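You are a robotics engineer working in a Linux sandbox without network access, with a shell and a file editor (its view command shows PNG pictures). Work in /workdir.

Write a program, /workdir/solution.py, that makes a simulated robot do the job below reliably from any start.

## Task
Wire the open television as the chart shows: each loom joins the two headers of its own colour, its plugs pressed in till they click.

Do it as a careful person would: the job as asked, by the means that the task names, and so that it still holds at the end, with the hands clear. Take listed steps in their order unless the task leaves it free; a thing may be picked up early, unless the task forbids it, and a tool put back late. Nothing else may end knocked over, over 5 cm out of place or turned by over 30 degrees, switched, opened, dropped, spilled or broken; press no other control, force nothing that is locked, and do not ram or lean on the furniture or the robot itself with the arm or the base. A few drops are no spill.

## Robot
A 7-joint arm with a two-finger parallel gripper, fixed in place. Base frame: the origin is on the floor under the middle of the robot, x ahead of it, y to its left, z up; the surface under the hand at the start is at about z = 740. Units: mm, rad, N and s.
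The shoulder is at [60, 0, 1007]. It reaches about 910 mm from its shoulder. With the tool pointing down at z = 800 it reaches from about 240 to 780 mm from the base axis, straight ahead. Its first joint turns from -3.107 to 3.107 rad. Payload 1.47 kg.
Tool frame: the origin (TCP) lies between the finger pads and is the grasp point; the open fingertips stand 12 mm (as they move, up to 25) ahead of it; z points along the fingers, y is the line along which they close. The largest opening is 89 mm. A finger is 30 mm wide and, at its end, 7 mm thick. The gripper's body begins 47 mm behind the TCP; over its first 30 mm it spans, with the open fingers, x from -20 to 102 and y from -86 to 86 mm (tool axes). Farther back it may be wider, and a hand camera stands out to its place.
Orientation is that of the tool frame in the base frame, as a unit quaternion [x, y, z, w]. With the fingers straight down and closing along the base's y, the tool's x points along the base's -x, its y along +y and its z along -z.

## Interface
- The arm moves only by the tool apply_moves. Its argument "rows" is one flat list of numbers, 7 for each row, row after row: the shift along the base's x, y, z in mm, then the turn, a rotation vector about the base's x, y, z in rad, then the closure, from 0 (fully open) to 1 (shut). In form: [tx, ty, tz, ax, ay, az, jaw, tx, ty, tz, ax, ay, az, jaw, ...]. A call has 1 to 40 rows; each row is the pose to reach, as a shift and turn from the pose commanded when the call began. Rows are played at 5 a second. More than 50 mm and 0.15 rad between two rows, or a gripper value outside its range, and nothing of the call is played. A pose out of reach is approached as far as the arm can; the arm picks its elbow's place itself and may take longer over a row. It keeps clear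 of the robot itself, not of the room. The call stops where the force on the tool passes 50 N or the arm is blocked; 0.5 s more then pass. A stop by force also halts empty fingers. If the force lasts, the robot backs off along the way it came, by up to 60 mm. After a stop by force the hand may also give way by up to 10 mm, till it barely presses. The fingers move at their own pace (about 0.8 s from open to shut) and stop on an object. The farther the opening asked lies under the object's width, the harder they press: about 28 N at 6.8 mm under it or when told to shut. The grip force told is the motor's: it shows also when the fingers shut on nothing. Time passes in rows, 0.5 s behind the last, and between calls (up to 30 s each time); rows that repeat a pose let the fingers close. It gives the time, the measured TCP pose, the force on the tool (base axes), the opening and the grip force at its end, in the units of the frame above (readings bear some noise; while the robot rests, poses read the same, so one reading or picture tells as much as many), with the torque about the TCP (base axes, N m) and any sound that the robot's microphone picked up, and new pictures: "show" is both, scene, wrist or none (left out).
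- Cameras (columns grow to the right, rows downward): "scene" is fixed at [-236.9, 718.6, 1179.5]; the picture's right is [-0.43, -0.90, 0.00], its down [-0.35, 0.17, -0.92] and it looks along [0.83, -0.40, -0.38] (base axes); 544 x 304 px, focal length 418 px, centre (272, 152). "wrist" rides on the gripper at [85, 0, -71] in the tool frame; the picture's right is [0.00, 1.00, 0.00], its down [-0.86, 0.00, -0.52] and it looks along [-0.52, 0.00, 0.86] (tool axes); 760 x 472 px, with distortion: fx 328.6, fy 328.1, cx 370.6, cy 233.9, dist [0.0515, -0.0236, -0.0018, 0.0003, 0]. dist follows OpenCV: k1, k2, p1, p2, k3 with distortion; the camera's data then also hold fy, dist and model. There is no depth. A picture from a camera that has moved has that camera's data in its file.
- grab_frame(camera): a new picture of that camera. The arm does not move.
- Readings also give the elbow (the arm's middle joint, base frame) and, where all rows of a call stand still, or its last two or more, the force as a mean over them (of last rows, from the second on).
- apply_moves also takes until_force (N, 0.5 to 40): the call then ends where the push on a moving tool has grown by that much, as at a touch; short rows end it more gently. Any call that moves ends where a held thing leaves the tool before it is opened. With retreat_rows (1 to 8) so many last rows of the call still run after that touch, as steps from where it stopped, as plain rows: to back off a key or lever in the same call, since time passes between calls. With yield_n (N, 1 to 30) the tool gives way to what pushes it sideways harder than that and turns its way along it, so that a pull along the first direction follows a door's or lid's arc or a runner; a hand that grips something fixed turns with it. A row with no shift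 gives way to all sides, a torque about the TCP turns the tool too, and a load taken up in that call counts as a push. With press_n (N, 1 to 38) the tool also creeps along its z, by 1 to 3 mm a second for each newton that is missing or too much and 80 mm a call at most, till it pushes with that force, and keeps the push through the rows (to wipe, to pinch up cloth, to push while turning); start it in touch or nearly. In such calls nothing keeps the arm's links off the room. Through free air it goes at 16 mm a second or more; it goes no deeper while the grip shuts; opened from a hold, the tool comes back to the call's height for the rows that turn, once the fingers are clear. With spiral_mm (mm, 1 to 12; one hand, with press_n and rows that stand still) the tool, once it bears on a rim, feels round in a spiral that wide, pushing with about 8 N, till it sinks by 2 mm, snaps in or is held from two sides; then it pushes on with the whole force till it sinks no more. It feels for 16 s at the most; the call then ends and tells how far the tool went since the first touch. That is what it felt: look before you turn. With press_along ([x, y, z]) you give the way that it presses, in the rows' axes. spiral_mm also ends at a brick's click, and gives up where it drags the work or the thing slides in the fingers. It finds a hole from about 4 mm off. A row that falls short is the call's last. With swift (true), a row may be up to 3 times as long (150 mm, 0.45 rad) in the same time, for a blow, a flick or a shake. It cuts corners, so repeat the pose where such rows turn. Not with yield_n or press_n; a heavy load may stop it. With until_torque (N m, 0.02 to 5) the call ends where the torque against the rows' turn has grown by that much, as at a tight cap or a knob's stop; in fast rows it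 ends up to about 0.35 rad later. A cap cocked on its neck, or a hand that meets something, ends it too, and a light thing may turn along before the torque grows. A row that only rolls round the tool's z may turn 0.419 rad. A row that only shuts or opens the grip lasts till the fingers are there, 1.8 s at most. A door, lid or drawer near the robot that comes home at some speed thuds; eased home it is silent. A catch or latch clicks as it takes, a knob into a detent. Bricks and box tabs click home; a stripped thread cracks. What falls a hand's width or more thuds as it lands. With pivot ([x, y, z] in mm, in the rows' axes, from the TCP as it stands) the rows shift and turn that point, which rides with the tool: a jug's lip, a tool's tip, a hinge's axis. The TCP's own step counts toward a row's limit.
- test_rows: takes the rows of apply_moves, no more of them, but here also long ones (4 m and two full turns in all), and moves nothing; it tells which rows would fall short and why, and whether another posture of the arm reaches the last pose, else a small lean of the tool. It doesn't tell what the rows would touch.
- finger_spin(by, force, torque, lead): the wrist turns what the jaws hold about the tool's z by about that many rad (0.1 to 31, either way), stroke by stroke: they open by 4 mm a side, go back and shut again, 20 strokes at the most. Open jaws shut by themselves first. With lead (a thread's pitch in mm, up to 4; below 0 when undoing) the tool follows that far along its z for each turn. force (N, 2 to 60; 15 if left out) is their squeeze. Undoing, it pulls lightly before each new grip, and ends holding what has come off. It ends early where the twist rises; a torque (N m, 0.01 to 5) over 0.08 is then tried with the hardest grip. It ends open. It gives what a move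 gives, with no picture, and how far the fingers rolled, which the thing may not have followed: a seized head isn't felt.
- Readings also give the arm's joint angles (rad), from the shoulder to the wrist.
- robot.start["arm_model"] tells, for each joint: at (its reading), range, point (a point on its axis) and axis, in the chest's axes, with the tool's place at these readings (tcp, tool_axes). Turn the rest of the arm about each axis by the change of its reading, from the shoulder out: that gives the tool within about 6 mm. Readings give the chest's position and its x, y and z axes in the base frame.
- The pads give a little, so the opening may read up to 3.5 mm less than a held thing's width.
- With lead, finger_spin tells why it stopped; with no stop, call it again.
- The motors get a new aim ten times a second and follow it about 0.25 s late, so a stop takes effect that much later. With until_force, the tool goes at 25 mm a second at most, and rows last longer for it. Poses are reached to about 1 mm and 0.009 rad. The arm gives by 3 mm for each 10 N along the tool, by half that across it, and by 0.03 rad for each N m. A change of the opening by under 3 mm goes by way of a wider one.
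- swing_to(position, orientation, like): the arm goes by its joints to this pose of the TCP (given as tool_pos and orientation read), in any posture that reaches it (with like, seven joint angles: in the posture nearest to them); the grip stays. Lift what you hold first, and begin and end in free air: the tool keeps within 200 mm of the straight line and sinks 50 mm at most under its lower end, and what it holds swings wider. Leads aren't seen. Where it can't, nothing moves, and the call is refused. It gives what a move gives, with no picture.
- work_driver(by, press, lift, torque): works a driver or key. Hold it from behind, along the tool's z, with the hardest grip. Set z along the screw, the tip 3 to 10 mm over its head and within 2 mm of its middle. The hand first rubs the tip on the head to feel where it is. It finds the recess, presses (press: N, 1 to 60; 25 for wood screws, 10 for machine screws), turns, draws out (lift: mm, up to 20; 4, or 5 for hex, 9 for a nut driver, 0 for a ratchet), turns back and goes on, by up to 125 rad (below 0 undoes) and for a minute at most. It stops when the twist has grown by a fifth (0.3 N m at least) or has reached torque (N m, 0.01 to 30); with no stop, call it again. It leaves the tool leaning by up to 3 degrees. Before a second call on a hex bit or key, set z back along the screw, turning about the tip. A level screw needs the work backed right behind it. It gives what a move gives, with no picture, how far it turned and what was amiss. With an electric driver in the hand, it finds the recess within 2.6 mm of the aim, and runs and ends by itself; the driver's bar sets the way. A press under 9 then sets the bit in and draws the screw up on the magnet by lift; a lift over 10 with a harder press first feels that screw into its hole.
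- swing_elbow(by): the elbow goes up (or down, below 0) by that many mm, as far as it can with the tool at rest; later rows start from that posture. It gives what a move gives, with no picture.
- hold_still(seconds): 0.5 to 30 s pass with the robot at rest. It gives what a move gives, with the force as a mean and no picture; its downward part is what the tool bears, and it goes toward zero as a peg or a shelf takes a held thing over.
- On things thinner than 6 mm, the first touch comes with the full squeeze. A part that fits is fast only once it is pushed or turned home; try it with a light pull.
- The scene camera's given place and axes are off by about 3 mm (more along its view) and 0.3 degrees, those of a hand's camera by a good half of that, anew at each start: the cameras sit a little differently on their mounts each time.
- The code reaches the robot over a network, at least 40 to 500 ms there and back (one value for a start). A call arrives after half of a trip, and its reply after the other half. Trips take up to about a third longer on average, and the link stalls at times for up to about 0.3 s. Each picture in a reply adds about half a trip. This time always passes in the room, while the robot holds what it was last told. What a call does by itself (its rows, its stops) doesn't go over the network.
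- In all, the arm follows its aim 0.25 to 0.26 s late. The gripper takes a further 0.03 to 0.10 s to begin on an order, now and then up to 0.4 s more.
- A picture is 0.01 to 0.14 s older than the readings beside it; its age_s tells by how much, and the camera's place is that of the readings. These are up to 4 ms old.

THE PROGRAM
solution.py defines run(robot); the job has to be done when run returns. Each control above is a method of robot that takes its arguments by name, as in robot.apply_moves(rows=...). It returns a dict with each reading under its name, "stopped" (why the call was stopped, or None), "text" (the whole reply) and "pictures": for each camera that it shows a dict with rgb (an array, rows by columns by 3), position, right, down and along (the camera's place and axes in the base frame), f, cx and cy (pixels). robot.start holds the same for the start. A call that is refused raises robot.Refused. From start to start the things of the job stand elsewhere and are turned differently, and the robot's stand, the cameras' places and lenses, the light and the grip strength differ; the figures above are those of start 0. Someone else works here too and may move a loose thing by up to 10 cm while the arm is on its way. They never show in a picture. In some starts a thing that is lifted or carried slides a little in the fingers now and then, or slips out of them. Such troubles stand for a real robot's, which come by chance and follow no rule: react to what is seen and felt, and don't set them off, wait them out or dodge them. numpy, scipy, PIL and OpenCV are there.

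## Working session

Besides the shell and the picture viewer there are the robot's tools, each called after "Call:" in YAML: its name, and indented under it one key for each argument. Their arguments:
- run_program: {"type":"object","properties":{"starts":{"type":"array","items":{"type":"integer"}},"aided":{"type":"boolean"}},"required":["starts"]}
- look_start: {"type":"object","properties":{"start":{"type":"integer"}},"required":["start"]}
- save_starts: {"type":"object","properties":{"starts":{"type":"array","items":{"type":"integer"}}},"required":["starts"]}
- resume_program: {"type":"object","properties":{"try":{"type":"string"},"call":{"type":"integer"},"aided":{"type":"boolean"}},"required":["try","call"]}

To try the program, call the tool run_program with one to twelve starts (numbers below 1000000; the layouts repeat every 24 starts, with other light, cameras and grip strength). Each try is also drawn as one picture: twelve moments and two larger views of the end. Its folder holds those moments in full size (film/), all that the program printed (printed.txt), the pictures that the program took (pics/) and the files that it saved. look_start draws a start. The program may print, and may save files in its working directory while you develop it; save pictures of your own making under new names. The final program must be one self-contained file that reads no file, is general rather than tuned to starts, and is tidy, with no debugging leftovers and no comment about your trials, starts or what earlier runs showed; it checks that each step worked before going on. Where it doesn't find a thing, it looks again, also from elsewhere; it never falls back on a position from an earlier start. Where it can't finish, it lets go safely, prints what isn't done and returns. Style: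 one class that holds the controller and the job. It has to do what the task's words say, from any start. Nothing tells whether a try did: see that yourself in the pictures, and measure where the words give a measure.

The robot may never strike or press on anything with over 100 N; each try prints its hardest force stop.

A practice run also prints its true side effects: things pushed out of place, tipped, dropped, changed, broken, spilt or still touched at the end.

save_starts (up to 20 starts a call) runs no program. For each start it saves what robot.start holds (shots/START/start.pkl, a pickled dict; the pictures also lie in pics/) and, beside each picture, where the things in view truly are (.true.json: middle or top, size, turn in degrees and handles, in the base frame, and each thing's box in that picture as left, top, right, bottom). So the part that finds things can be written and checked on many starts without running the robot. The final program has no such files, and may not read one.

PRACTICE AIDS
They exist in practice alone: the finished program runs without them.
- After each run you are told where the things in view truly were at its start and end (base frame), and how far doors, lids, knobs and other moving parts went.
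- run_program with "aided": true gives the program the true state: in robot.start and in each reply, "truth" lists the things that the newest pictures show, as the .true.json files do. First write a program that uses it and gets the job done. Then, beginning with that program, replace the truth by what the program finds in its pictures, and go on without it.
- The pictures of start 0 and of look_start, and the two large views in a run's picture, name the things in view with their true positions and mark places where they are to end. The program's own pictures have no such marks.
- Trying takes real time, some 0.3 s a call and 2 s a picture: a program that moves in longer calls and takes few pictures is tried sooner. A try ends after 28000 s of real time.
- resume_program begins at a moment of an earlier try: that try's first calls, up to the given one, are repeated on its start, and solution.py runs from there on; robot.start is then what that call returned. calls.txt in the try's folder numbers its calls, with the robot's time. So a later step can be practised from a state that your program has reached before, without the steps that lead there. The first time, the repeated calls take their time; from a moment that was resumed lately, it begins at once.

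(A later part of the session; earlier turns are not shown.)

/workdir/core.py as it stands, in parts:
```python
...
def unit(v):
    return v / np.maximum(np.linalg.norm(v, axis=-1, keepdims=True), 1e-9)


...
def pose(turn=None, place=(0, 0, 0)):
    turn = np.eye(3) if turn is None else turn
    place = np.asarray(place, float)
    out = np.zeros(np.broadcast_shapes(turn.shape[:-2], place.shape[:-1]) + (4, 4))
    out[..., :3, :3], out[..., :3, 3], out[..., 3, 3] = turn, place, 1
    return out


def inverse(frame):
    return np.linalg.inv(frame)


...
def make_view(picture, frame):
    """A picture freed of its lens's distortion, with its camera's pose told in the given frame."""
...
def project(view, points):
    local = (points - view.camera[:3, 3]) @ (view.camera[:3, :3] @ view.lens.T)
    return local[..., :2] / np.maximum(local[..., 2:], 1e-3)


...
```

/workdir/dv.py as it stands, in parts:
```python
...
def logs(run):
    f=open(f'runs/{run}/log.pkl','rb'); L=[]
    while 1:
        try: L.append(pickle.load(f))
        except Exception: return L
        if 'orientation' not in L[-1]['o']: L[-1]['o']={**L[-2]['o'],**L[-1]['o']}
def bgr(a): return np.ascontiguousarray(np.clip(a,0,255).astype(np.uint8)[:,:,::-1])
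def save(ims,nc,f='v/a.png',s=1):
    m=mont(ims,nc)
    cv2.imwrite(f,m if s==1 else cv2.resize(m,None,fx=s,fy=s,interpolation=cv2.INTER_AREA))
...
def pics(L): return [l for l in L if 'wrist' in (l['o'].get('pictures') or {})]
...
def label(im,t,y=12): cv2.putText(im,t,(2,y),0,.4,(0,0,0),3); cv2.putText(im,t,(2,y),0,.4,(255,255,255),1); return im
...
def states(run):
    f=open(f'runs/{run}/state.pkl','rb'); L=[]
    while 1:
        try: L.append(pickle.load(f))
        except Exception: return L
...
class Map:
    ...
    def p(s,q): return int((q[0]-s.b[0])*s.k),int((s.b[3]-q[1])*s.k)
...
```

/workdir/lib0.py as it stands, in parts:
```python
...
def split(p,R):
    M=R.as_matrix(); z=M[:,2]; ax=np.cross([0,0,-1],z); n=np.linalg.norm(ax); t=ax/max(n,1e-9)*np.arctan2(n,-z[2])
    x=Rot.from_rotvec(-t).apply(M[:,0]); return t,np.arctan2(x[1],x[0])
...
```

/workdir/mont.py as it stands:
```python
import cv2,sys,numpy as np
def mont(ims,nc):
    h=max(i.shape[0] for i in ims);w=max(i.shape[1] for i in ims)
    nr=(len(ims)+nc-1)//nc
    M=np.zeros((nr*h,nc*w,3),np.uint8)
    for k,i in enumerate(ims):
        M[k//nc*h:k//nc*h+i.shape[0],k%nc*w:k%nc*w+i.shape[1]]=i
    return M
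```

Call:
run_program:
  starts: [48,50,52,53,54,55,56,58,64,65,66,67]

```text
start 48: the program ran to its end; ended at 992 s after 296 calls; force stops 0; side effects: none; picture: runs/019_start48/film.png
truly, at the start (base frame, mm): white loom middle [447.0, 655.0, 753.0]; white loom plug middle [368.0, 650.0, 757.0], turned -44.0 degrees; white loom plug middle [482.0, 684.0, 750.0], turned -143.0 degrees; red loom middle [689.0, 68.0, 752.0]; red loom plug middle [727.0, 80.0, 759.0], turned -177.0 degrees; red loom plug middle [633.0, 35.0, 751.0], turned 44.0 degrees; blue loom middle [338.0, 536.0, 756.0]; blue loom plug middle [375.0, 476.0, 757.0], turned 101.0 degrees; blue loom plug middle [370.0, 584.0, 757.0], turned 51.0 degrees; green loom middle [606.0, 55.0, 752.0]; green loom plug middle [524.0, 99.0, 750.0], turned 152.0 degrees; green loom plug middle [681.0, 8.0, 757.0], turned -39.0 degrees; yellow loom middle [301.0, 514.0, 758.0]; yellow loom plug middle [317.0, 507.0, 757.0], turned 174.0 degrees; yellow loom plug middle [350.0, 577.0, 757.0], turned 142.0 degrees; orange loom middle [746.0, 27.0, 756.0]
truly, at the end (base frame, mm): white loom middle [598.0, 282.0, 773.0]; white loom plug middle [564.0, 314.0, 777.0], turned -45.0 degrees; white loom plug middle [637.0, 256.0, 777.0], turned 136.0 degrees; red loom middle [604.0, 392.0, 772.0]; red loom plug middle [604.0, 354.0, 777.0], turned 138.0 degrees; red loom plug middle [583.0, 457.0, 777.0], turned -46.0 degrees; blue loom middle [639.0, 304.0, 773.0]; blue loom plug middle [680.0, 283.0, 777.0], turned 136.0 degrees; blue loom plug middle [673.0, 366.0, 777.0], turned 134.0 degrees; green loom middle [577.0, 289.0, 785.0]; green loom plug middle [629.0,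 206.0, 777.0], turned -45.0 degrees; green loom plug middle [497.0, 283.0, 777.0], turned -47.0 degrees; yellow loom middle [621.0, 176.0, 781.0]; yellow loom plug middle [605.0, 171.0, 777.0], turned 135.0 degrees; orange loom middle [640.0, 251.0, 787.0]; orange loom plug middle [552.0, 228.0, 777.0], turned -46.0 degrees
SEATED 12 at 992.1
real 1599 s, in calls 956 s, cpu 195

start 50: the program ran to its end; ended at 2468 s after 677 calls; force stops 0; side effects: none; picture: runs/019_start50/film.png
truly, at the start (base frame, mm): white loom middle [320.0, 468.0, 760.0]; white loom plug middle [318.0, 390.0, 757.0], turned 92.0 degrees; white loom plug middle [322.0, 546.0, 757.0], turned -87.0 degrees; red loom middle [667.0, 65.0, 765.0]; red loom plug middle [699.0, 100.0, 757.0], turned 129.0 degrees; blue loom middle [284.0, 522.0, 756.0]; blue loom plug middle [267.0, 441.0, 757.0], turned 52.0 degrees; blue loom plug middle [273.0, 596.0, 757.0], turned -101.0 degrees; green loom middle [802.0, 36.0, 753.0]; green loom plug middle [811.0, 51.0, 757.0], turned 134.0 degrees; green loom plug middle [845.0, -4.0, 757.0], turned 135.0 degrees; yellow loom middle [251.0, 527.0, 754.0]; yellow loom plug middle [221.0, 472.0, 757.0], turned -64.0 degrees; yellow loom plug middle [306.0, 549.0, 757.0], turned 139.0 degrees; orange loom middle [798.0, -16.0, 753.0]; orange loom plug middle [742.0, -91.0, 757.0], turned -125.0 degrees
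truly, at the end (base frame, mm): white loom middle [474.0, 262.0, 784.0]; white loom plug middle [458.0, 280.0, 777.0], turned 133.0 degrees; white loom plug middle [530.0, 221.0, 777.0], turned 134.0 degrees; red loom middle [508.0, 387.0, 784.0]; red loom plug middle [478.0, 423.0, 777.0], turned -50.0 degrees; red loom plug middle [498.0, 319.0, 777.0], turned -41.0 degrees; blue loom middle [576.0, 292.0, 776.0]; blue loom plug middle [574.0, 248.0, 777.0], turned 133.0 degrees; blue loom plug middle [568.0, 331.0, 777.0], turned -47.0 degrees; green loom middle [474.0, 203.0, 782.0]; green loom plug middle [390.0, 249.0, 777.0], turned -48.0 degrees; green loom plug middle [522.0, 172.0, 777.0], turned 130.0 degrees; yellow loom middle [548.0, 117.0, 780.0]; yellow loom plug middle [596.0, 154.0, 777.0], turned 130.0 degrees; yellow loom plug middle [498.0, 137.0, 777.0], turned -50.0 degrees; orange loom middle [540.0, 167.0, 778.0]
SEATED 12 at 2467.9
real 3508 s, in calls 2342 s, cpu 551

start 52: the program ran to its end; ended at 1201 s after 318 calls; force stops 0; side effects: none; picture: runs/019_start52/film.png
truly, at the start (base frame, mm): white loom middle [379.0, 578.0, 756.0]; white loom plug middle [323.0, 541.0, 757.0], turned -43.0 degrees; white loom plug middle [347.0, 600.0, 757.0], turned -78.0 degrees; red loom middle [708.0, 148.0, 755.0]; red loom plug middle [693.0, 86.0, 757.0], turned 53.0 degrees; red loom plug middle [734.0, 206.0, 757.0], turned -127.0 degrees; blue loom middle [432.0, 572.0, 761.0]; blue loom plug middle [335.0, 578.0, 757.0], turned -123.0 degrees; blue loom plug middle [507.0, 602.0, 757.0], turned -158.0 degrees; green loom middle [752.0, 133.0, 753.0]; green loom plug middle [724.0, 19.0, 757.0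], turned -59.0 degrees; green loom plug middle [772.0, 218.0, 757.0], turned 39.0 degrees; yellow loom middle [236.0, 611.0, 754.0]; yellow loom plug middle [275.0, 582.0, 757.0], turned 153.0 degrees; yellow loom plug middle [281.0, 659.0, 757.0], turned 93.0 degrees; orange loom middle [622.0, 74.0, 753.0]
truly, at the end (base frame, mm): white loom middle [540.0, 371.0, 785.0]; white loom plug middle [476.0, 393.0, 777.0], turned -47.0 degrees; white loom plug middle [548.0, 335.0, 777.0], turned -44.0 degrees; red loom middle [506.0, 484.0, 774.0]; red loom plug middle [494.0, 536.0, 777.0], turned -49.0 degrees; red loom plug middle [515.0, 432.0, 777.0], turned 131.0 degrees; blue loom middle [624.0, 422.0, 771.0]; blue loom plug middle [592.0, 362.0, 777.0], turned -47.0 degrees; blue loom plug middle [584.0, 446.0, 777.0], turned -43.0 degrees; green loom middle [489.0, 364.0, 780.0]; green loom plug middle [408.0, 362.0, 777.0], turned -46.0 degrees; green loom plug middle [541.0, 285.0, 777.0], turned -46.0 degrees; yellow loom middle [539.0, 228.0, 776.0]; yellow loom plug middle [516.0, 250.0, 777.0], turned 134.0 degrees; orange loom middle [566.0, 314.0, 779.0]; orange loom plug middle [463.0, 307.0, 777.0], turned -44.0 degrees
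SEATED 12 at 1200.3
real 1816 s, in calls 1067 s, cpu 237

start 53: the program ran to its end; ended at 1421 s after 390 calls; force stops 0; side effects: none; picture: runs/019_start53/film.png
truly, at the start (base frame, mm): white loom middle [428.0, 253.0, 760.0]; white loom plug middle [410.0, 304.0, 757.0], turned 131.0 degrees; white loom plug middle [459.0, 276.0, 757.0], turned -140.0 degrees; red loom middle [430.0, -224.0, 753.0]; red loom plug middle [351.0, -278.0, 757.0], turned -90.0 degrees; red loom plug middle [473.0, -170.0, 757.0], turned 34.0 degrees; blue loom middle [430.0, 372.0, 754.0]; blue loom plug middle [400.0, 321.0, 757.0], turned 55.0 degrees; blue loom plug middle [428.0, 427.0, 757.0], turned -113.0 degrees; green loom middle [289.0, -186.0, 755.0]; green loom plug middle [321.0, -238.0, 757.0], turned -7.0 degrees; green loom plug middle [276.0, -251.0, 757.0], turned 18.0 degrees; yellow loom middle [556.0, 311.0, 756.0]; yellow loom plug middle [451.0, 318.0, 757.0], turned -91.0 degrees; yellow loom plug middle [636.0, 288.0, 750.0], turned -38.0 degrees; orange loom middle [561.0, -453.0, 752.0]
truly, at the end (base frame, mm): white loom middle [402.0, 71.0, 782.0]; white loom plug middle [403.0, 8.0, 777.0], turned -86.0 degrees; white loom plug middle [389.0, 99.0, 777.0], turned 93.0 degrees; red loom middle [504.0, 141.0, 780.0]; red loom plug middle [445.0, 102.0, 777.0], turned -92.0 degrees; red loom plug middle [500.0, 192.0, 777.0], turned 96.0 degrees; blue loom middle [474.0, 35.0, 776.0]; blue loom plug middle [505.0, 63.0, 777.0], turned -90.0 degrees; blue loom plug middle [453.0, -2.0, 777.0], turned 90.0 degrees; green loom middle [392.0, 48.0, 791.0]; green loom plug middle [318.0, 123.0, 777.0], turned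 -87.0 degrees; green loom plug middle [364.0, -23.0, 777.0], turned -87.0 degrees; yellow loom middle [370.0, -81.0, 785.0]; yellow loom plug middle [406.0, -87.0, 777.0], turned -88.0 degrees; yellow loom plug middle [322.0, -33.0, 777.0], turned 92.0 degrees; orange loom middle [437.0, 0.0, 783.0]
SEATED 12 at 1420.8
real 2021 s, in calls 1212 s, cpu 287

start 54: the program ran to its end; ended at 1024 s after 291 calls; force stops 0; side effects: none; picture: runs/019_start54/film.png
truly, at the start (base frame, mm): white loom middle [394.0, 496.0, 755.0]; white loom plug middle [358.0, 507.0, 757.0], turned -169.0 degrees; white loom plug middle [383.0, 565.0, 757.0], turned -158.0 degrees; red loom middle [733.0, 140.0, 755.0]; red loom plug middle [728.0, 51.0, 757.0], turned -28.0 degrees; red loom plug middle [770.0, 170.0, 757.0], turned 41.0 degrees; blue loom middle [331.0, 522.0, 754.0]; blue loom plug middle [339.0, 510.0, 757.0], turned -136.0 degrees; blue loom plug middle [363.0, 570.0, 757.0], turned 75.0 degrees; green loom middle [712.0, 45.0, 761.0]; green loom plug middle [705.0, -73.0, 750.0], turned -16.0 degrees; green loom plug middle [650.0, 117.0, 757.0], turned -43.0 degrees; yellow loom middle [311.0, 533.0, 758.0]; yellow loom plug middle [289.0, 510.0, 757.0], turned 138.0 degrees; yellow loom plug middle [317.0, 625.0, 757.0], turned -158.0 degrees; orange loom middle [842.0, 88.0, 753.0]
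truly, at the end (base frame, mm): white loom middle [541.0, 305.0, 781.0]; white loom plug middle [583.0, 300.0, 777.0], turned 134.0 degrees; white loom plug middle [511.0, 358.0, 777.0], turned 137.0 degrees; red loom middle [539.0, 447.0, 775.0]; red loom plug middle [529.0, 500.0, 777.0], turned 134.0 degrees; red loom plug middle [550.0, 398.0, 777.0], turned -47.0 degrees; blue loom middle [652.0, 398.0, 773.0]; blue loom plug middle [620.0, 410.0, 777.0], turned -43.0 degrees; blue loom plug middle [627.0, 326.0, 777.0], turned -47.0 degrees; green loom middle [470.0, 256.0, 774.0]; green loom plug middle [443.0, 326.0, 777.0], turned 136.0 degrees; green loom plug middle [576.0, 251.0, 777.0], turned 136.0 degrees; yellow loom middle [582.0, 183.0, 776.0]; yellow loom plug middle [552.0, 215.0, 777.0], turned 131.0 degrees; yellow loom plug middle [650.0, 233.0, 777.0], turned 139.0 degrees; orange loom middle [588.0, 291.0, 774.0]
SEATED 12 at 1024.1
real 1677 s, in calls 955 s, cpu 209

start 55: the program ran to its end; ended at 1068 s after 302 calls; force stops 0; side effects: none; picture: runs/019_start55/film.png
truly, at the start (base frame, mm): white loom middle [272.0, 205.0, 755.0]; white loom plug middle [220.0, 270.0, 750.0], turned 125.0 degrees; white loom plug middle [329.0, 137.0, 750.0], turned -35.0 degrees; red loom middle [739.0, 17.0, 753.0]; red loom plug middle [740.0, 73.0, 757.0], turned -43.0 degrees; blue loom middle [432.0, 581.0, 754.0]; blue loom plug middle [497.0, 556.0, 750.0], turned -106.0 degrees; blue loom plug middle [372.0, 618.0, 757.0], turned 90.0 degrees; green loom middle [763.0, -9.0, 754.0]; green loom plug middle [756.0, -82.0, 757.0], turned 39.0 degrees; yellow loom middle [224.0, 455.0, 754.0]; yellow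 loom plug middle [158.0, 392.0, 750.0], turned -3.0 degrees; yellow loom plug middle [286.0, 450.0, 757.0], turned -19.0 degrees; orange loom middle [808.0, -123.0, 752.0]; orange loom plug middle [758.0, -244.0, 750.0], turned 27.0 degrees; orange loom plug middle [863.0, -1.0, 757.0], turned -167.0 degrees
truly, at the end (base frame, mm): white loom middle [556.0, 244.0, 785.0]; white loom plug middle [591.0, 181.0, 777.0], turned -48.0 degrees; white loom plug middle [521.0, 241.0, 777.0], turned -47.0 degrees; red loom middle [556.0, 331.0, 772.0]; red loom plug middle [561.0, 279.0, 777.0], turned 136.0 degrees; red loom plug middle [543.0, 383.0, 777.0], turned -42.0 degrees; blue loom middle [614.0, 258.0, 774.0]; blue loom plug middle [631.0, 290.0, 777.0], turned -45.0 degrees; blue loom plug middle [636.0, 207.0, 777.0], turned -46.0 degrees; green loom middle [479.0, 138.0, 769.0]; green loom plug middle [583.0, 131.0, 777.0], turned 132.0 degrees; green loom plug middle [452.0, 211.0, 777.0], turned 137.0 degrees; yellow loom middle [581.0, 70.0, 776.0]; yellow loom plug middle [657.0, 112.0, 777.0], turned 135.0 degrees; yellow loom plug middle [558.0, 96.0, 777.0], turned 129.0 degrees; orange loom middle [566.0, 151.0, 777.0]
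SEATED 12 at 1068.0
real 1640 s, in calls 1007 s, cpu 198

start 56: the program ran to its end; ended at 2145 s after 620 calls; force stops 0; side effects: none; picture: runs/019_start56/film.png
truly, at the start (base frame, mm): white loom middle [388.0, 446.0, 754.0]; white loom plug middle [358.0, 435.0, 757.0], turned 145.0 degrees; white loom plug middle [382.0, 494.0, 757.0], turned -65.0 degrees; red loom middle [711.0, 37.0, 754.0]; red loom plug middle [770.0, 99.0, 757.0], turned 95.0 degrees; blue loom middle [305.0, 466.0, 755.0]; blue loom plug middle [339.0, 440.0, 757.0], turned 113.0 degrees; blue loom plug middle [363.0, 499.0, 757.0], turned 94.0 degrees; green loom middle [817.0, 16.0, 753.0]; green loom plug middle [807.0, 112.0, 757.0], turned -130.0 degrees; yellow loom middle [331.0, 643.0, 755.0]; yellow loom plug middle [350.0, 704.0, 750.0], turned 140.0 degrees; yellow loom plug middle [393.0, 643.0, 757.0], turned 114.0 degrees; orange loom middle [838.0, -29.0, 753.0]; orange loom plug middle [863.0, 69.0, 757.0], turned -159.0 degrees
truly, at the end (base frame, mm): white loom middle [549.0, 236.0, 781.0]; white loom plug middle [511.0, 287.0, 777.0], turned 134.0 degrees; white loom plug middle [583.0, 229.0, 777.0], turned -46.0 degrees; red loom middle [577.0, 400.0, 770.0]; red loom plug middle [529.0, 430.0, 777.0], turned -40.0 degrees; red loom plug middle [551.0, 326.0, 777.0], turned -49.0 degrees; blue loom middle [661.0, 322.0, 774.0]; blue loom plug middle [620.0, 339.0, 777.0], turned -46.0 degrees; blue loom plug middle [627.0, 256.0, 777.0], turned -46.0 degrees; green loom middle [479.0, 175.0, 771.0]; green loom plug middle [443.0, 256.0, 777.0], turned 138.0 degrees; green loom plug middle [576.0, 179.0, 777.0],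 turned 133.0 degrees; yellow loom middle [583.0, 112.0, 776.0]; yellow loom plug middle [552.0, 144.0, 777.0], turned 139.0 degrees; yellow loom plug middle [650.0, 162.0, 777.0], turned 134.0 degrees; orange loom middle [581.0, 209.0, 778.0]
SEATED 12 at 2144.6
real 2694 s, in calls 1766 s, cpu 396

start 58: the program ran to its end; ended at 3138 s after 1011 calls; force stops 0; side effects: none; picture: runs/019_start58/film.png
truly, at the start (base frame, mm): white loom middle [271.0, 493.0, 760.0]; white loom plug middle [201.0, 422.0, 757.0], turned -43.0 degrees; white loom plug middle [324.0, 552.0, 757.0], turned -107.0 degrees; red loom middle [708.0, 136.0, 754.0]; red loom plug middle [703.0, 68.0, 757.0], turned 58.0 degrees; red loom plug middle [734.0, 135.0, 757.0], turned -44.0 degrees; blue loom middle [289.0, 619.0, 765.0]; blue loom plug middle [309.0, 569.0, 757.0], turned -72.0 degrees; blue loom plug middle [253.0, 672.0, 756.0], turned 134.0 degrees; green loom middle [658.0, -25.0, 752.0]; green loom plug middle [554.0, 0.0, 750.0], turned -116.0 degrees; green loom plug middle [681.0, 19.0, 757.0], turned -156.0 degrees; yellow loom middle [317.0, 615.0, 756.0]; yellow loom plug middle [250.0, 631.0, 761.0], turned 8.0 degrees; yellow loom plug middle [414.0, 588.0, 757.0], turned 58.0 degrees; orange loom middle [801.0, 14.0, 752.0]
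truly, at the end (base frame, mm): white loom middle [505.0, 325.0, 786.0]; white loom plug middle [478.0, 322.0, 777.0], turned 134.0 degrees; white loom plug middle [529.0, 331.0, 775.0], turned -7.0 degrees; red loom middle [524.0, 402.0, 775.0]; red loom plug middle [498.0, 464.0, 777.0], turned -51.0 degrees; red loom plug middle [518.0, 361.0, 777.0], turned 138.0 degrees; blue loom middle [602.0, 334.0, 785.0]; blue loom plug middle [593.0, 289.0, 777.0], turned -48.0 degrees; blue loom plug middle [587.0, 373.0, 777.0], turned 132.0 degrees; green loom middle [450.0, 212.0, 784.0]; green loom plug middle [409.0, 292.0, 777.0], turned 139.0 degrees; green loom plug middle [542.0, 214.0, 777.0], turned 130.0 degrees; yellow loom middle [559.0, 153.0, 783.0]; yellow loom plug middle [517.0, 179.0, 777.0], turned -49.0 degrees; yellow loom plug middle [616.0, 195.0, 777.0], turned 138.0 degrees; orange loom middle [566.0, 220.0, 776.0]
Not done: 1 of the white loom's plugs not seated.
SEATED 11 at 3137.5
real 4125 s, in calls 2976 s, cpu 640

start 64: the program ran to its end; ended at 1476 s after 400 calls; force stops 0; side effects: none; picture: runs/019_start64/film.png
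truly, at the start (base frame, mm): white loom middle [279.0, 580.0, 753.0]; white loom plug middle [252.0, 542.0, 758.0], turned 31.0 degrees; white loom plug middle [277.0, 600.0, 757.0], turned 7.0 degrees; red loom middle [484.0, 118.0, 753.0]; red loom plug middle [422.0, 170.0, 750.0], turned -57.0 degrees; red loom plug middle [543.0, 72.0, 757.0], turned 140.0 degrees; blue loom middle [244.0, 611.0, 754.0]; blue loom plug middle [233.0, 546.0, 757.0], turned 19.0 degrees; blue loom plug middle [256.0, 605.0, 757.0], turned -81.0 degrees; green loom middle [687.0, 106.0, 755.0]; green loom plug middle [654.0, 19.0, 757.0], turned 167.0 degrees; green loom plug middle [702.0, 218.0, 757.0], turned -100.0 degrees; yellow loom middle [173.0, 603.0, 755.0]; yellow loom plug middle [177.0, 542.0, 757.0], turned 154.0 degrees; yellow loom plug middle [212.0, 660.0, 757.0], turned 22.0 degrees; orange loom middle [746.0, 168.0, 755.0]
truly, at the end (base frame, mm): white loom middle [419.0, 349.0, 772.0]; white loom plug middle [404.0, 393.0, 777.0], turned -45.0 degrees; white loom plug middle [477.0, 335.0, 777.0], turned 137.0 degrees; red loom middle [435.0, 484.0, 773.0]; red loom plug middle [423.0, 536.0, 777.0], turned -49.0 degrees; red loom plug middle [444.0, 432.0, 777.0], turned 131.0 degrees; blue loom middle [518.0, 432.0, 776.0]; blue loom plug middle [520.0, 362.0, 777.0], turned -43.0 degrees; blue loom plug middle [514.0, 445.0, 777.0], turned -45.0 degrees; green loom middle [393.0, 336.0, 781.0]; green loom plug middle [469.0, 286.0, 777.0], turned -46.0 degrees; green loom plug middle [337.0, 362.0, 777.0], turned 133.0 degrees; yellow loom middle [507.0, 240.0, 776.0]; yellow loom plug middle [544.0, 267.0, 777.0], turned -46.0 degrees; yellow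 loom plug middle [445.0, 250.0, 777.0], turned 133.0 degrees; orange loom middle [480.0, 339.0, 772.0]
SEATED 12 at 1476.0
real 2178 s, in calls 1342 s, cpu 279

start 65: the program ran to its end; ended at 2147 s after 675 calls; force stops 0; side effects: none; picture: runs/019_start65/film.png
truly, at the start (base frame, mm): white loom middle [523.0, 216.0, 755.0]; white loom plug middle [461.0, 204.0, 757.0], turned -126.0 degrees; white loom plug middle [520.0, 229.0, 757.0], turned -9.0 degrees; red loom middle [376.0, -444.0, 758.0]; blue loom middle [480.0, 271.0, 755.0]; blue loom plug middle [450.0, 221.0, 757.0], turned 37.0 degrees; blue loom plug middle [509.0, 247.0, 757.0], turned -50.0 degrees; green loom middle [496.0, -258.0, 762.0]; yellow loom middle [682.0, 232.0, 746.0]; yellow loom plug middle [692.0, 198.0, 751.0], turned 149.0 degrees; yellow loom plug middle [692.0, 255.0, 751.0], turned -96.0 degrees; orange loom middle [483.0, -431.0, 765.0]; orange loom plug middle [421.0, -434.0, 757.0], turned -24.0 degrees; orange loom plug middle [558.0, -412.0, 757.0], turned 125.0 degrees; open television middle [485.0, -60.0, 763.0], turned -90.0 degrees; job board middle [485.0, -60.0, 747.0], turned -90.0 degrees
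truly, at the end (base frame, mm): white loom middle [479.0, -35.0, 783.0]; white loom plug middle [474.0, -100.0, 777.0], turned -88.0 degrees; white loom plug middle [464.0, -8.0, 777.0], turned 89.0 degrees; red loom middle [561.0, 30.0, 781.0]; red loom plug middle [578.0, 80.0, 777.0], turned 89.0 degrees; red loom plug middle [520.0, -8.0, 777.0], turned -94.0 degrees; blue loom middle [594.0, -89.0, 772.0]; blue loom plug middle [578.0, -48.0, 777.0], turned -88.0 degrees; blue loom plug middle [524.0, -112.0, 777.0], turned -92.0 degrees; green loom middle [362.0, -60.0, 771.0]; green loom plug middle [434.0, -130.0, 777.0], turned 88.0 degrees; green loom plug middle [394.0, 18.0, 777.0], turned 93.0 degrees; yellow loom middle [431.0, -183.0, 788.0]; yellow loom plug middle [392.0, -138.0, 777.0], turned -89.0 degrees; yellow loom plug middle [474.0, -195.0, 777.0], turned 87.0 degrees; orange loom middle [495.0, -119.0, 782.0]
SEATED 12 at 2146.8
real 2707 s, in calls 1815 s, cpu 381

start 66: the program ran to its end; ended at 1393 s after 425 calls; force stops 0; side effects: none; picture: runs/019_start66/film.png
truly, at the start (base frame, mm): white loom middle [120.0, 443.0, 756.0]; white loom plug middle [139.0, 376.0, 757.0], turned 16.0 degrees; white loom plug middle [59.0, 456.0, 757.0], turned -84.0 degrees; red loom middle [536.0, 171.0, 756.0]; red loom plug middle [551.0, 87.0, 757.0], turned 106.0 degrees; red loom plug middle [559.0, 250.0, 757.0], turned 65.0 degrees; blue loom middle [165.0, 581.0, 756.0]; blue loom plug middle [162.0, 546.0, 757.0], turned -153.0 degrees; blue loom plug middle [156.0, 649.0, 757.0], turned -81.0 degrees; green loom middle [502.0, 95.0, 756.0]; green loom plug middle [575.0, 60.0, 757.0], turned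 32.0 degrees; green loom plug middle [467.0, 72.0, 757.0], turned 134.0 degrees; yellow loom middle [70.0, 581.0, 755.0]; yellow loom plug middle [93.0, 576.0, 757.0], turned -122.0 degrees; yellow loom plug middle [57.0, 568.0, 757.0], turned 127.0 degrees; orange loom middle [760.0, 102.0, 750.0]
truly, at the end (base frame, mm): white loom middle [347.0, 374.0, 776.0]; white loom plug middle [323.0, 394.0, 777.0], turned 137.0 degrees; white loom plug middle [396.0, 338.0, 777.0], turned -42.0 degrees; red loom middle [327.0, 497.0, 782.0]; red loom plug middle [361.0, 435.0, 777.0], turned 136.0 degrees; red loom plug middle [337.0, 537.0, 777.0], turned -44.0 degrees; blue loom middle [424.0, 408.0, 775.0]; blue loom plug middle [430.0, 449.0, 777.0], turned -42.0 degrees; blue loom plug middle [439.0, 366.0, 777.0], turned 138.0 degrees; green loom middle [291.0, 299.0, 770.0]; green loom plug middle [255.0, 362.0, 777.0], turned 137.0 degrees; green loom plug middle [390.0, 288.0, 777.0], turned 136.0 degrees; yellow loom middle [425.0, 249.0, 778.0]; yellow loom plug middle [367.0, 252.0, 777.0], turned 138.0 degrees; yellow loom plug middle [465.0, 272.0, 777.0], turned -47.0 degrees; orange loom middle [408.0, 325.0, 793.0]
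SEATED 12 at 1392.5
real 2064 s, in calls 1212 s, cpu 303

start 67: the program ran to its end; ended at 1372 s after 400 calls; force stops 0; side effects: none; picture: runs/019_start67/film.png
truly, at the start (base frame, mm): white loom middle [334.0, 460.0, 754.0]; white loom plug middle [287.0, 434.0, 757.0], turned -12.0 degrees; white loom plug middle [342.0, 449.0, 757.0], turned 24.0 degrees; red loom middle [804.0, 43.0, 754.0]; red loom plug middle [775.0, 49.0, 757.0], turned 103.0 degrees; red loom plug middle [830.0, 6.0, 757.0], turned -104.0 degrees; blue loom plug middle [258.0, 390.0, 757.0], turned -23.0 degrees; blue loom plug middle [262.0, 543.0, 757.0], turned 28.0 degrees; green loom middle [617.0, -157.0, 744.0]; green loom plug middle [557.0, -83.0, 750.0], turned 99.0 degrees; green loom plug middle [710.0, -194.0, 750.0], turned 175.0 degrees; orange loom middle [823.0, 118.0, 756.0]; orange loom plug middle [827.0, 98.0, 757.0], turned 57.0 degrees; orange loom plug middle [851.0, 220.0, 750.0], turned 139.0 degrees; open television middle [485.0, 261.0, 763.0], turned -45.0 degrees; job board middle [485.0, 261.0, 747.0], turned -45.0 degrees
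truly, at the end (base frame, mm): white loom middle [457.0, 249.0, 773.0]; white loom plug middle [433.0, 283.0, 777.0], turned 136.0 degrees; white loom plug middle [506.0, 225.0, 777.0], turned 133.0 degrees; red loom middle [447.0, 380.0, 774.0]; red loom plug middle [473.0, 323.0, 777.0], turned 135.0 degrees; red loom plug middle [451.0, 426.0, 777.0], turned -44.0 degrees; blue loom middle [554.0, 287.0, 779.0]; blue loom plug middle [542.0, 336.0, 777.0], turned -47.0 degrees; blue loom plug middle [550.0, 252.0, 777.0], turned -47.0 degrees; green loom middle [417.0, 213.0, 775.0]; green loom plug middle [499.0, 176.0, 777.0], turned 131.0 degrees; green loom plug middle [366.0, 252.0, 777.0], turned 131.0 degrees; yellow loom middle [502.0, 110.0, 779.0]; yellow loom plug middle [573.0, 158.0, 777.0], turned 138.0 degrees; yellow loom plug middle [475.0, 140.0, 777.0], turned 137.0 degrees; orange loom middle [529.0, 229.0, 780.0]
SEATED 12 at 1371.6
real 2032 s, in calls 1287 s, cpu 262
```

```bash
cd /workdir; cp -r src src_v4; cat > pr.sh <<'E'
#!/bin/bash
# unusual lines of runs, compact
for r in "$@"; do echo "== $r"; python - $r <<'P' | cut -c1-${W:-2500}
import re,sys
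o=[];c=''
for l in open(sys.argv[1]+'/say.txt'):
    w=l.split()
    if w[0]=='!call':
        if 'heard' in l or 'reach' in l or 'changed' not in l: o.append(w[1]+':'+' '.join(w[2:6]))
        continue
    k=w[2]
    if k.startswith('study'):
        if w[3]!=c: c=w[3]; o.append('| '+c.upper())
        if w[4]!='sure': o.append(w[0]+':'+w[4].lower())
    elif k=='seated': o.append('ok')
    elif k in('SHIFT','TAKE','TRANSFER','PRESS','NOT','GONE','search','SWEEP'): o.append(w[0]+':'+k+('-'+w[3] if k=='GONE' else ''))
print(' '.join(o))
P
done
E
./pr.sh runs/019_*
```

```text
== runs/019_start48
14:search | WHITE ok ok | GREEN ok ok | YELLOW ok ok | BLUE ok ok | RED ok ok | ORANGE ok ok
== runs/019_start50
12:search | RED ok ok | YELLOW ok ok | BLUE ok ok | WHITE ok ok | GREEN ok 193:unsure 193:SHIFT 212:unsure 221:unsure 221:SHIFT 240:unsure 240:SHIFT 245:TAKE 254:SHIFT 259:TAKE 266:SHIFT 285:SHIFT 300:SHIFT 319:unsure 319:SHIFT 333:SHIFT 353:unsure 353:SHIFT | ORANGE ok 389:SHIFT 403:SHIFT 424:SWEEP 428:PRESS 437:SHIFT 443:TRANSFER 453:SHIFT 458:TAKE 465:SHIFT 487:SWEEP 492:PRESS 510:SWEEP ok 570:search | GREEN 573:SHIFT 587:SHIFT ok 623:unsure
== runs/019_start52
15:search | YELLOW ok ok | RED ok ok | BLUE ok ok | WHITE ok 158:TRANSFER ok | GREEN ok ok | ORANGE ok ok
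== runs/019_start53
14:search | WHITE ok ok | BLUE ok ok | RED 106:PRESS 126:SWEEP ok 140:TAKE 152:TAKE 159:SHIFT 165:TRANSFER 173:SHIFT ok | ORANGE ok 224:SHIFT 238:SHIFT ok | GREEN ok ok | YELLOW ok ok
== runs/019_start54
13:search | YELLOW ok ok | BLUE ok ok | WHITE ok ok | GREEN ok ok | RED ok ok | ORANGE ok ok
== runs/019_start55
15:search | YELLOW ok ok | GREEN ok ok | RED ok ok | WHITE ok ok | ORANGE ok ok | BLUE ok ok
== runs/019_start56
14:search | BLUE ok ok | RED ok ok | YELLOW ok ok | WHITE ok 149:SHIFT 168:TAKE 177:SHIFT 191:SHIFT 205:SHIFT 219:SHIFT 233:SHIFT 247:SHIFT 261:SHIFT 275:SHIFT 291:SHIFT | GREEN ok 325:SHIFT 340:SHIFT 354:SHIFT ok | ORANGE ok 412:SWEEP ok 474:search | WHITE 484:TRANSFER 485:TRANSFER 499:TAKE 513:TAKE 526:TAKE 540:TRANSFER 541:TRANSFER ok
== runs/019_start58
25:search | RED ok ok | BLUE ok ok | YELLOW ok ok | GREEN ok 159:SHIFT 173:SHIFT 188:SHIFT ok | ORANGE ok 247:TRANSFER 263:TRANSFER ok | WHITE ok 310:SHIFT 335:PRESS 345:SHIFT 351:TRANSFER 361:SHIFT 367:TRANSFER 378:SHIFT 384:TRANSFER 392:SHIFT 398:TRANSFER 406:SHIFT 427:SWEEP 432:PRESS 439:SHIFT 445:TRANSFER 453:SHIFT 467:SHIFT 473:TRANSFER 534:search 537:SHIFT 543:TRANSFER 553:SHIFT 559:TRANSFER 569:SHIFT 575:TRANSFER 583:SHIFT 603:TAKE 612:SHIFT 618:heard pop 632:GONE-white 643:TAKE 661:SWEEP 666:PRESS 686:SWEEP ok 704:TAKE 714:SHIFT 719:TAKE 726:SHIFT 790:search 798:TAKE 807:SHIFT 821:SHIFT 827:TRANSFER 835:SHIFT 841:TRANSFER 849:SHIFT 855:TRANSFER 863:SHIFT 869:TRANSFER 881:SHIFT 887:heard pop 887:TRANSFER 901:GONE-white ok 926:SHIFT 932:TRANSFER 952:PRESS
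== runs/019_start64
21:search | RED ok ok | YELLOW ok ok | WHITE 111:PRESS | BLUE 132:SWEEP ok 141:SHIFT ok | WHITE 188:PRESS 208:SWEEP ok ok | ORANGE ok ok | GREEN 278:SHIFT 294:SHIFT ok ok
== runs/019_start65
12:search | GREEN ok ok | BLUE ok ok | WHITE ok ok | RED ok 147:SHIFT 153:TRANSFER 161:SHIFT ok | ORANGE ok ok | YELLOW ok 251:SHIFT 255:TAKE 262:SHIFT 267:TAKE 274:SHIFT 279:TAKE 286:SHIFT 300:SHIFT 306:TRANSFER 314:SHIFT 328:SHIFT 342:SHIFT 348:TRANSFER 356:SHIFT 370:SHIFT 384:SHIFT 445:search 448:SHIFT 462:SHIFT 477:SHIFT 491:SHIFT 505:SHIFT 519:SHIFT 533:SHIFT 537:TAKE 545:SHIFT 559:SHIFT 575:SHIFT 590:SHIFT ok
== runs/019_start66
28:search | BLUE ok ok | YELLOW ok ok | WHITE ok ok | ORANGE ok 163:SHIFT 182:TAKE 194:TAKE 202:SHIFT 221:TAKE 228:SHIFT 242:SHIFT ok | RED ok ok | GREEN 314:SHIFT ok ok
== runs/019_start67
38:search | YELLOW ok ok | BLUE ok ok | WHITE ok ok | GREEN ok 181:TRANSFER 197:TRANSFER 213:TRANSFER 222:SHIFT ok | ORANGE ok 277:SHIFT ok | RED ok ok
```

```bash
cd /workdir && cat > sl.sh <<'E'
#!/bin/bash
# sl.sh run a b : plan/shift/rest lines between calls
awk -v a=$2 -v b=$3 '$1+0>=a && $1+0<=b && $3!~/^study/' runs/$1/say.txt | sed -E 's/ +[0-9]+s / /; s/stopped in row ([0-9]+).*/row \1/' | cut -c1-${W:-170}
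E
chmod +x sl.sh; ./sl.sh 019_start56 125 240; echo; ./sl.sh 019_start65 225 400; echo; ./sl.sh 019_start58 285 400
```

```text
 130 plan (-288 35 17 y-20 t2) -> (40 -12 37 y0 t0) cost 2.6 risk 0.0 pitch 0 shift 0 depth 3.0 open 7 lean 2 q7 0.6>-0.4 land (96 -55 34 y-140 t0) 0.9 pull 0.15
 143 seated [0.2 0.9 1.8]
 149 SHIFT white (98 -22 36 y-155 t61) risk 7.7 at 32 lean 5
 154 REST (78 -40 38 y-154 t40)
 163 plan (90 -42 37 y-164 t49) -> (-52 -22 37 y180 t0) cost 13.3 risk 11.6 pitch -7 shift -9 depth 3.0 open 11 lean 43 q7 0.1>-0.2 
 168 TAKE FAILED 34.5
 177 SHIFT white (90 -42 37 y-164 t49) risk 7.4 at 38 lean 16
 182 REST (63 -54 45 y-170 t15)
 191 SHIFT white (92 -51 37 y-141 t85) risk 6.2 at 28 lean 8
 196 REST (58 -75 35 y-151 t60)
 205 SHIFT white (78 -70 39 y-149 t64) risk 4.9 at 28 lean 9
 210 REST (38 -76 37 y178 t40)
 219 SHIFT white (60 -72 32 y176 t71) risk 5.9 at 27 lean 14
 224 REST (24 -70 36 y160 t12)
 233 SHIFT white (59 -73 32 y166 t67) risk 6.3 at 28 lean 14
 238 REST (24 -70 35 y151 t8)

 233 plan (-315 206 11 y-1 t32) -> (135 -12 37 y180 t0) cost 9.3 risk 3.3 pitch -30 shift 0 depth 3.0 open 11 lean 10 q7 -2.8>-0.3 land (83 -25 34 y70 t0) 1.5 pull 0.15
 246 seated [ 0.4  0.3 -1.2]
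 251 SHIFT yellow (135 -26 35 y88 t20) risk 6.8 at 26 lean 19
 255 TAKE FAILED 11.0
 262 SHIFT yellow (135 -26 35 y88 t20) risk 9.8 at 27 lean 15
 267 TAKE FAILED 0.0
 274 SHIFT yellow (133 -28 35 y85 t39) risk 10.4 at 53 lean 3
 279 TAKE FAILED 0.1
 286 SHIFT yellow (132 -28 34 y86 t36) risk 13.8 at 53 lean 0
 291 REST (128 -35 37 y73 t36)
 300 SHIFT yellow (130 -26 35 y71 t35) risk 7.8 at 50 lean 3
 305 REST (108 -7 36 y65 t34)
 306 TRANSFER FAILED 2.7 row 8
 314 SHIFT yellow (129 -27 33 y70 t61) risk 8.0 at 54 lean 15
 319 REST (104 -22 40 y28 t24)
 328 SHIFT yellow (127 -25 34 y50 t57) risk 7.9 at 50 lean 16
 333 REST (98 -22 42 y16 t20)
 342 SHIFT yellow (133 -24 34 y29 t75) risk 7.8 at 45 lean 2
 347 REST (109 -1 40 y-14 t30)
 348 TRANSFER FAILED 2.5 row 7
 356 SHIFT yellow (114 -18 32 y9 t82) risk 8.1 at 56 lean 16
 361 REST (90 -33 36 y7 t45)
 370 SHIFT yellow (119 -35 33 y51 t75) risk 7.8 at 50 lean 18
 375 REST (96 -49 38 y32 t38)
 384 SHIFT yellow (123 -31 33 y46 t81) risk 7.6 at 43 lean 9
 389 REST (93 -29 35 y13 t58)

 291 plan (-320 -155 18 y2 t7) -> (-52 -22 37 y180 t0) cost 6.3 risk 0.2 pitch -0 shift 0 depth 3.0 open 7 lean 7 q7 -2.8>-0.1 land (-157 -157 17 y58 t0) 1.8 pull 0.35
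 304 seated [ 0.2  1.8 -1.5]
 310 SHIFT white (-130 -144 20 y43 t58) risk 4.8 at 38 lean 22
 315 REST (-105 -171 17 y76 t16)
 324 plan (-110 -179 12 y84 t14) -> (40 -12 37 y180 t0) cost 14.0 risk 6.6 pitch 7 shift -0 depth 3.0 open 7 lean 17 q7 2.1>-0.3 
 335 PRESS FAILED [-0.2  0.6 49.7]
 335 REST (-129 -173 12 y113 t0)
 345 SHIFT white (-130 -168 11 y81 t58) risk 4.9 at 38 lean 12
 350 REST (27 -173 17 y149 t23)
 351 TRANSFER FAILED 2.7 row 11
 361 SHIFT white (-87 -172 11 y66 t82) risk 6.3 at 37 lean 25
 366 REST (-169 -124 23 y16 t36)
 367 TRANSFER FAILED 2.8 row 8
 378 SHIFT white (-99 -153 19 y33 t89) risk 7.2 at 37 lean 37
 383 REST (-166 -94 42 y-18 t9)
 384 TRANSFER FAILED 3.0 row 7
 392 SHIFT white (-104 -134 22 y9 t88) risk 7.5 at 32 lean 38
 397 REST (-148 -112 34 y0 t29)
 398 TRANSFER FAILED 2.9 row 7
```

```bash
cd /workdir && cat > sq.py <<'E'
# sq.py run:n,n,n ... one crop per study (best view) round the loom
from dv import *
from core import *
ims=[]
for a in sys.argv[1:]:
    run,ns=a.split(':'); L=logs(run); S=states(run); P=pics(L)
    for n in map(int,ns.split(',')):
        st=[s for s in S if s['tag']=='study' and s['n']<=n][-1]; lo=st['looms'][st['colour']]; best=None
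        pts=np.vstack([lo.lead]+[p[:3,3] for p in lo.ends])
        for l in [l for l in P if l['n']<=st['n']][-3:]:
            v=make_view(l['o']['pictures']['wrist'],st['bench']); v.camera=inverse(st['bench'])@pose(Rotation.from_quat(l['o']['orientation']).as_matrix(),l['o']['tool_pos'])@st['mount']
            k=-unit(v.camera[:3,3]-pts.mean(0))[1]
            if best is None or k>best[0]: best=k,v
        v=best[1]; q=project(v,pts); c=(q.min(0)+q.max(0))/2; Z=int(os.environ.get('Z',300)); s=Z/(np.ptp(q,axis=0).max()+70)
        d=project(v,pts.mean(0)+(10,0,0))-project(v,pts.mean(0)); M=cv2.getRotationMatrix2D(tuple(c),np.degrees(np.arctan2(d[1],d[0])),s); M[:,2]+=Z/2-c
        ims.append(label(cv2.warpAffine(bgr(v.rgb),M,(Z,Z),flags=cv2.INTER_CUBIC),'%s %d'%(run[-2:],st['n'])))
    del L,S,P
save(ims,int(os.environ.get('C',5)))
E
./py sq.py 019_start56:130,149,177,205,291 019_start65:232,251,300,370,505 019_start58:291,310,345,378,453
```

```text
(no output)
```

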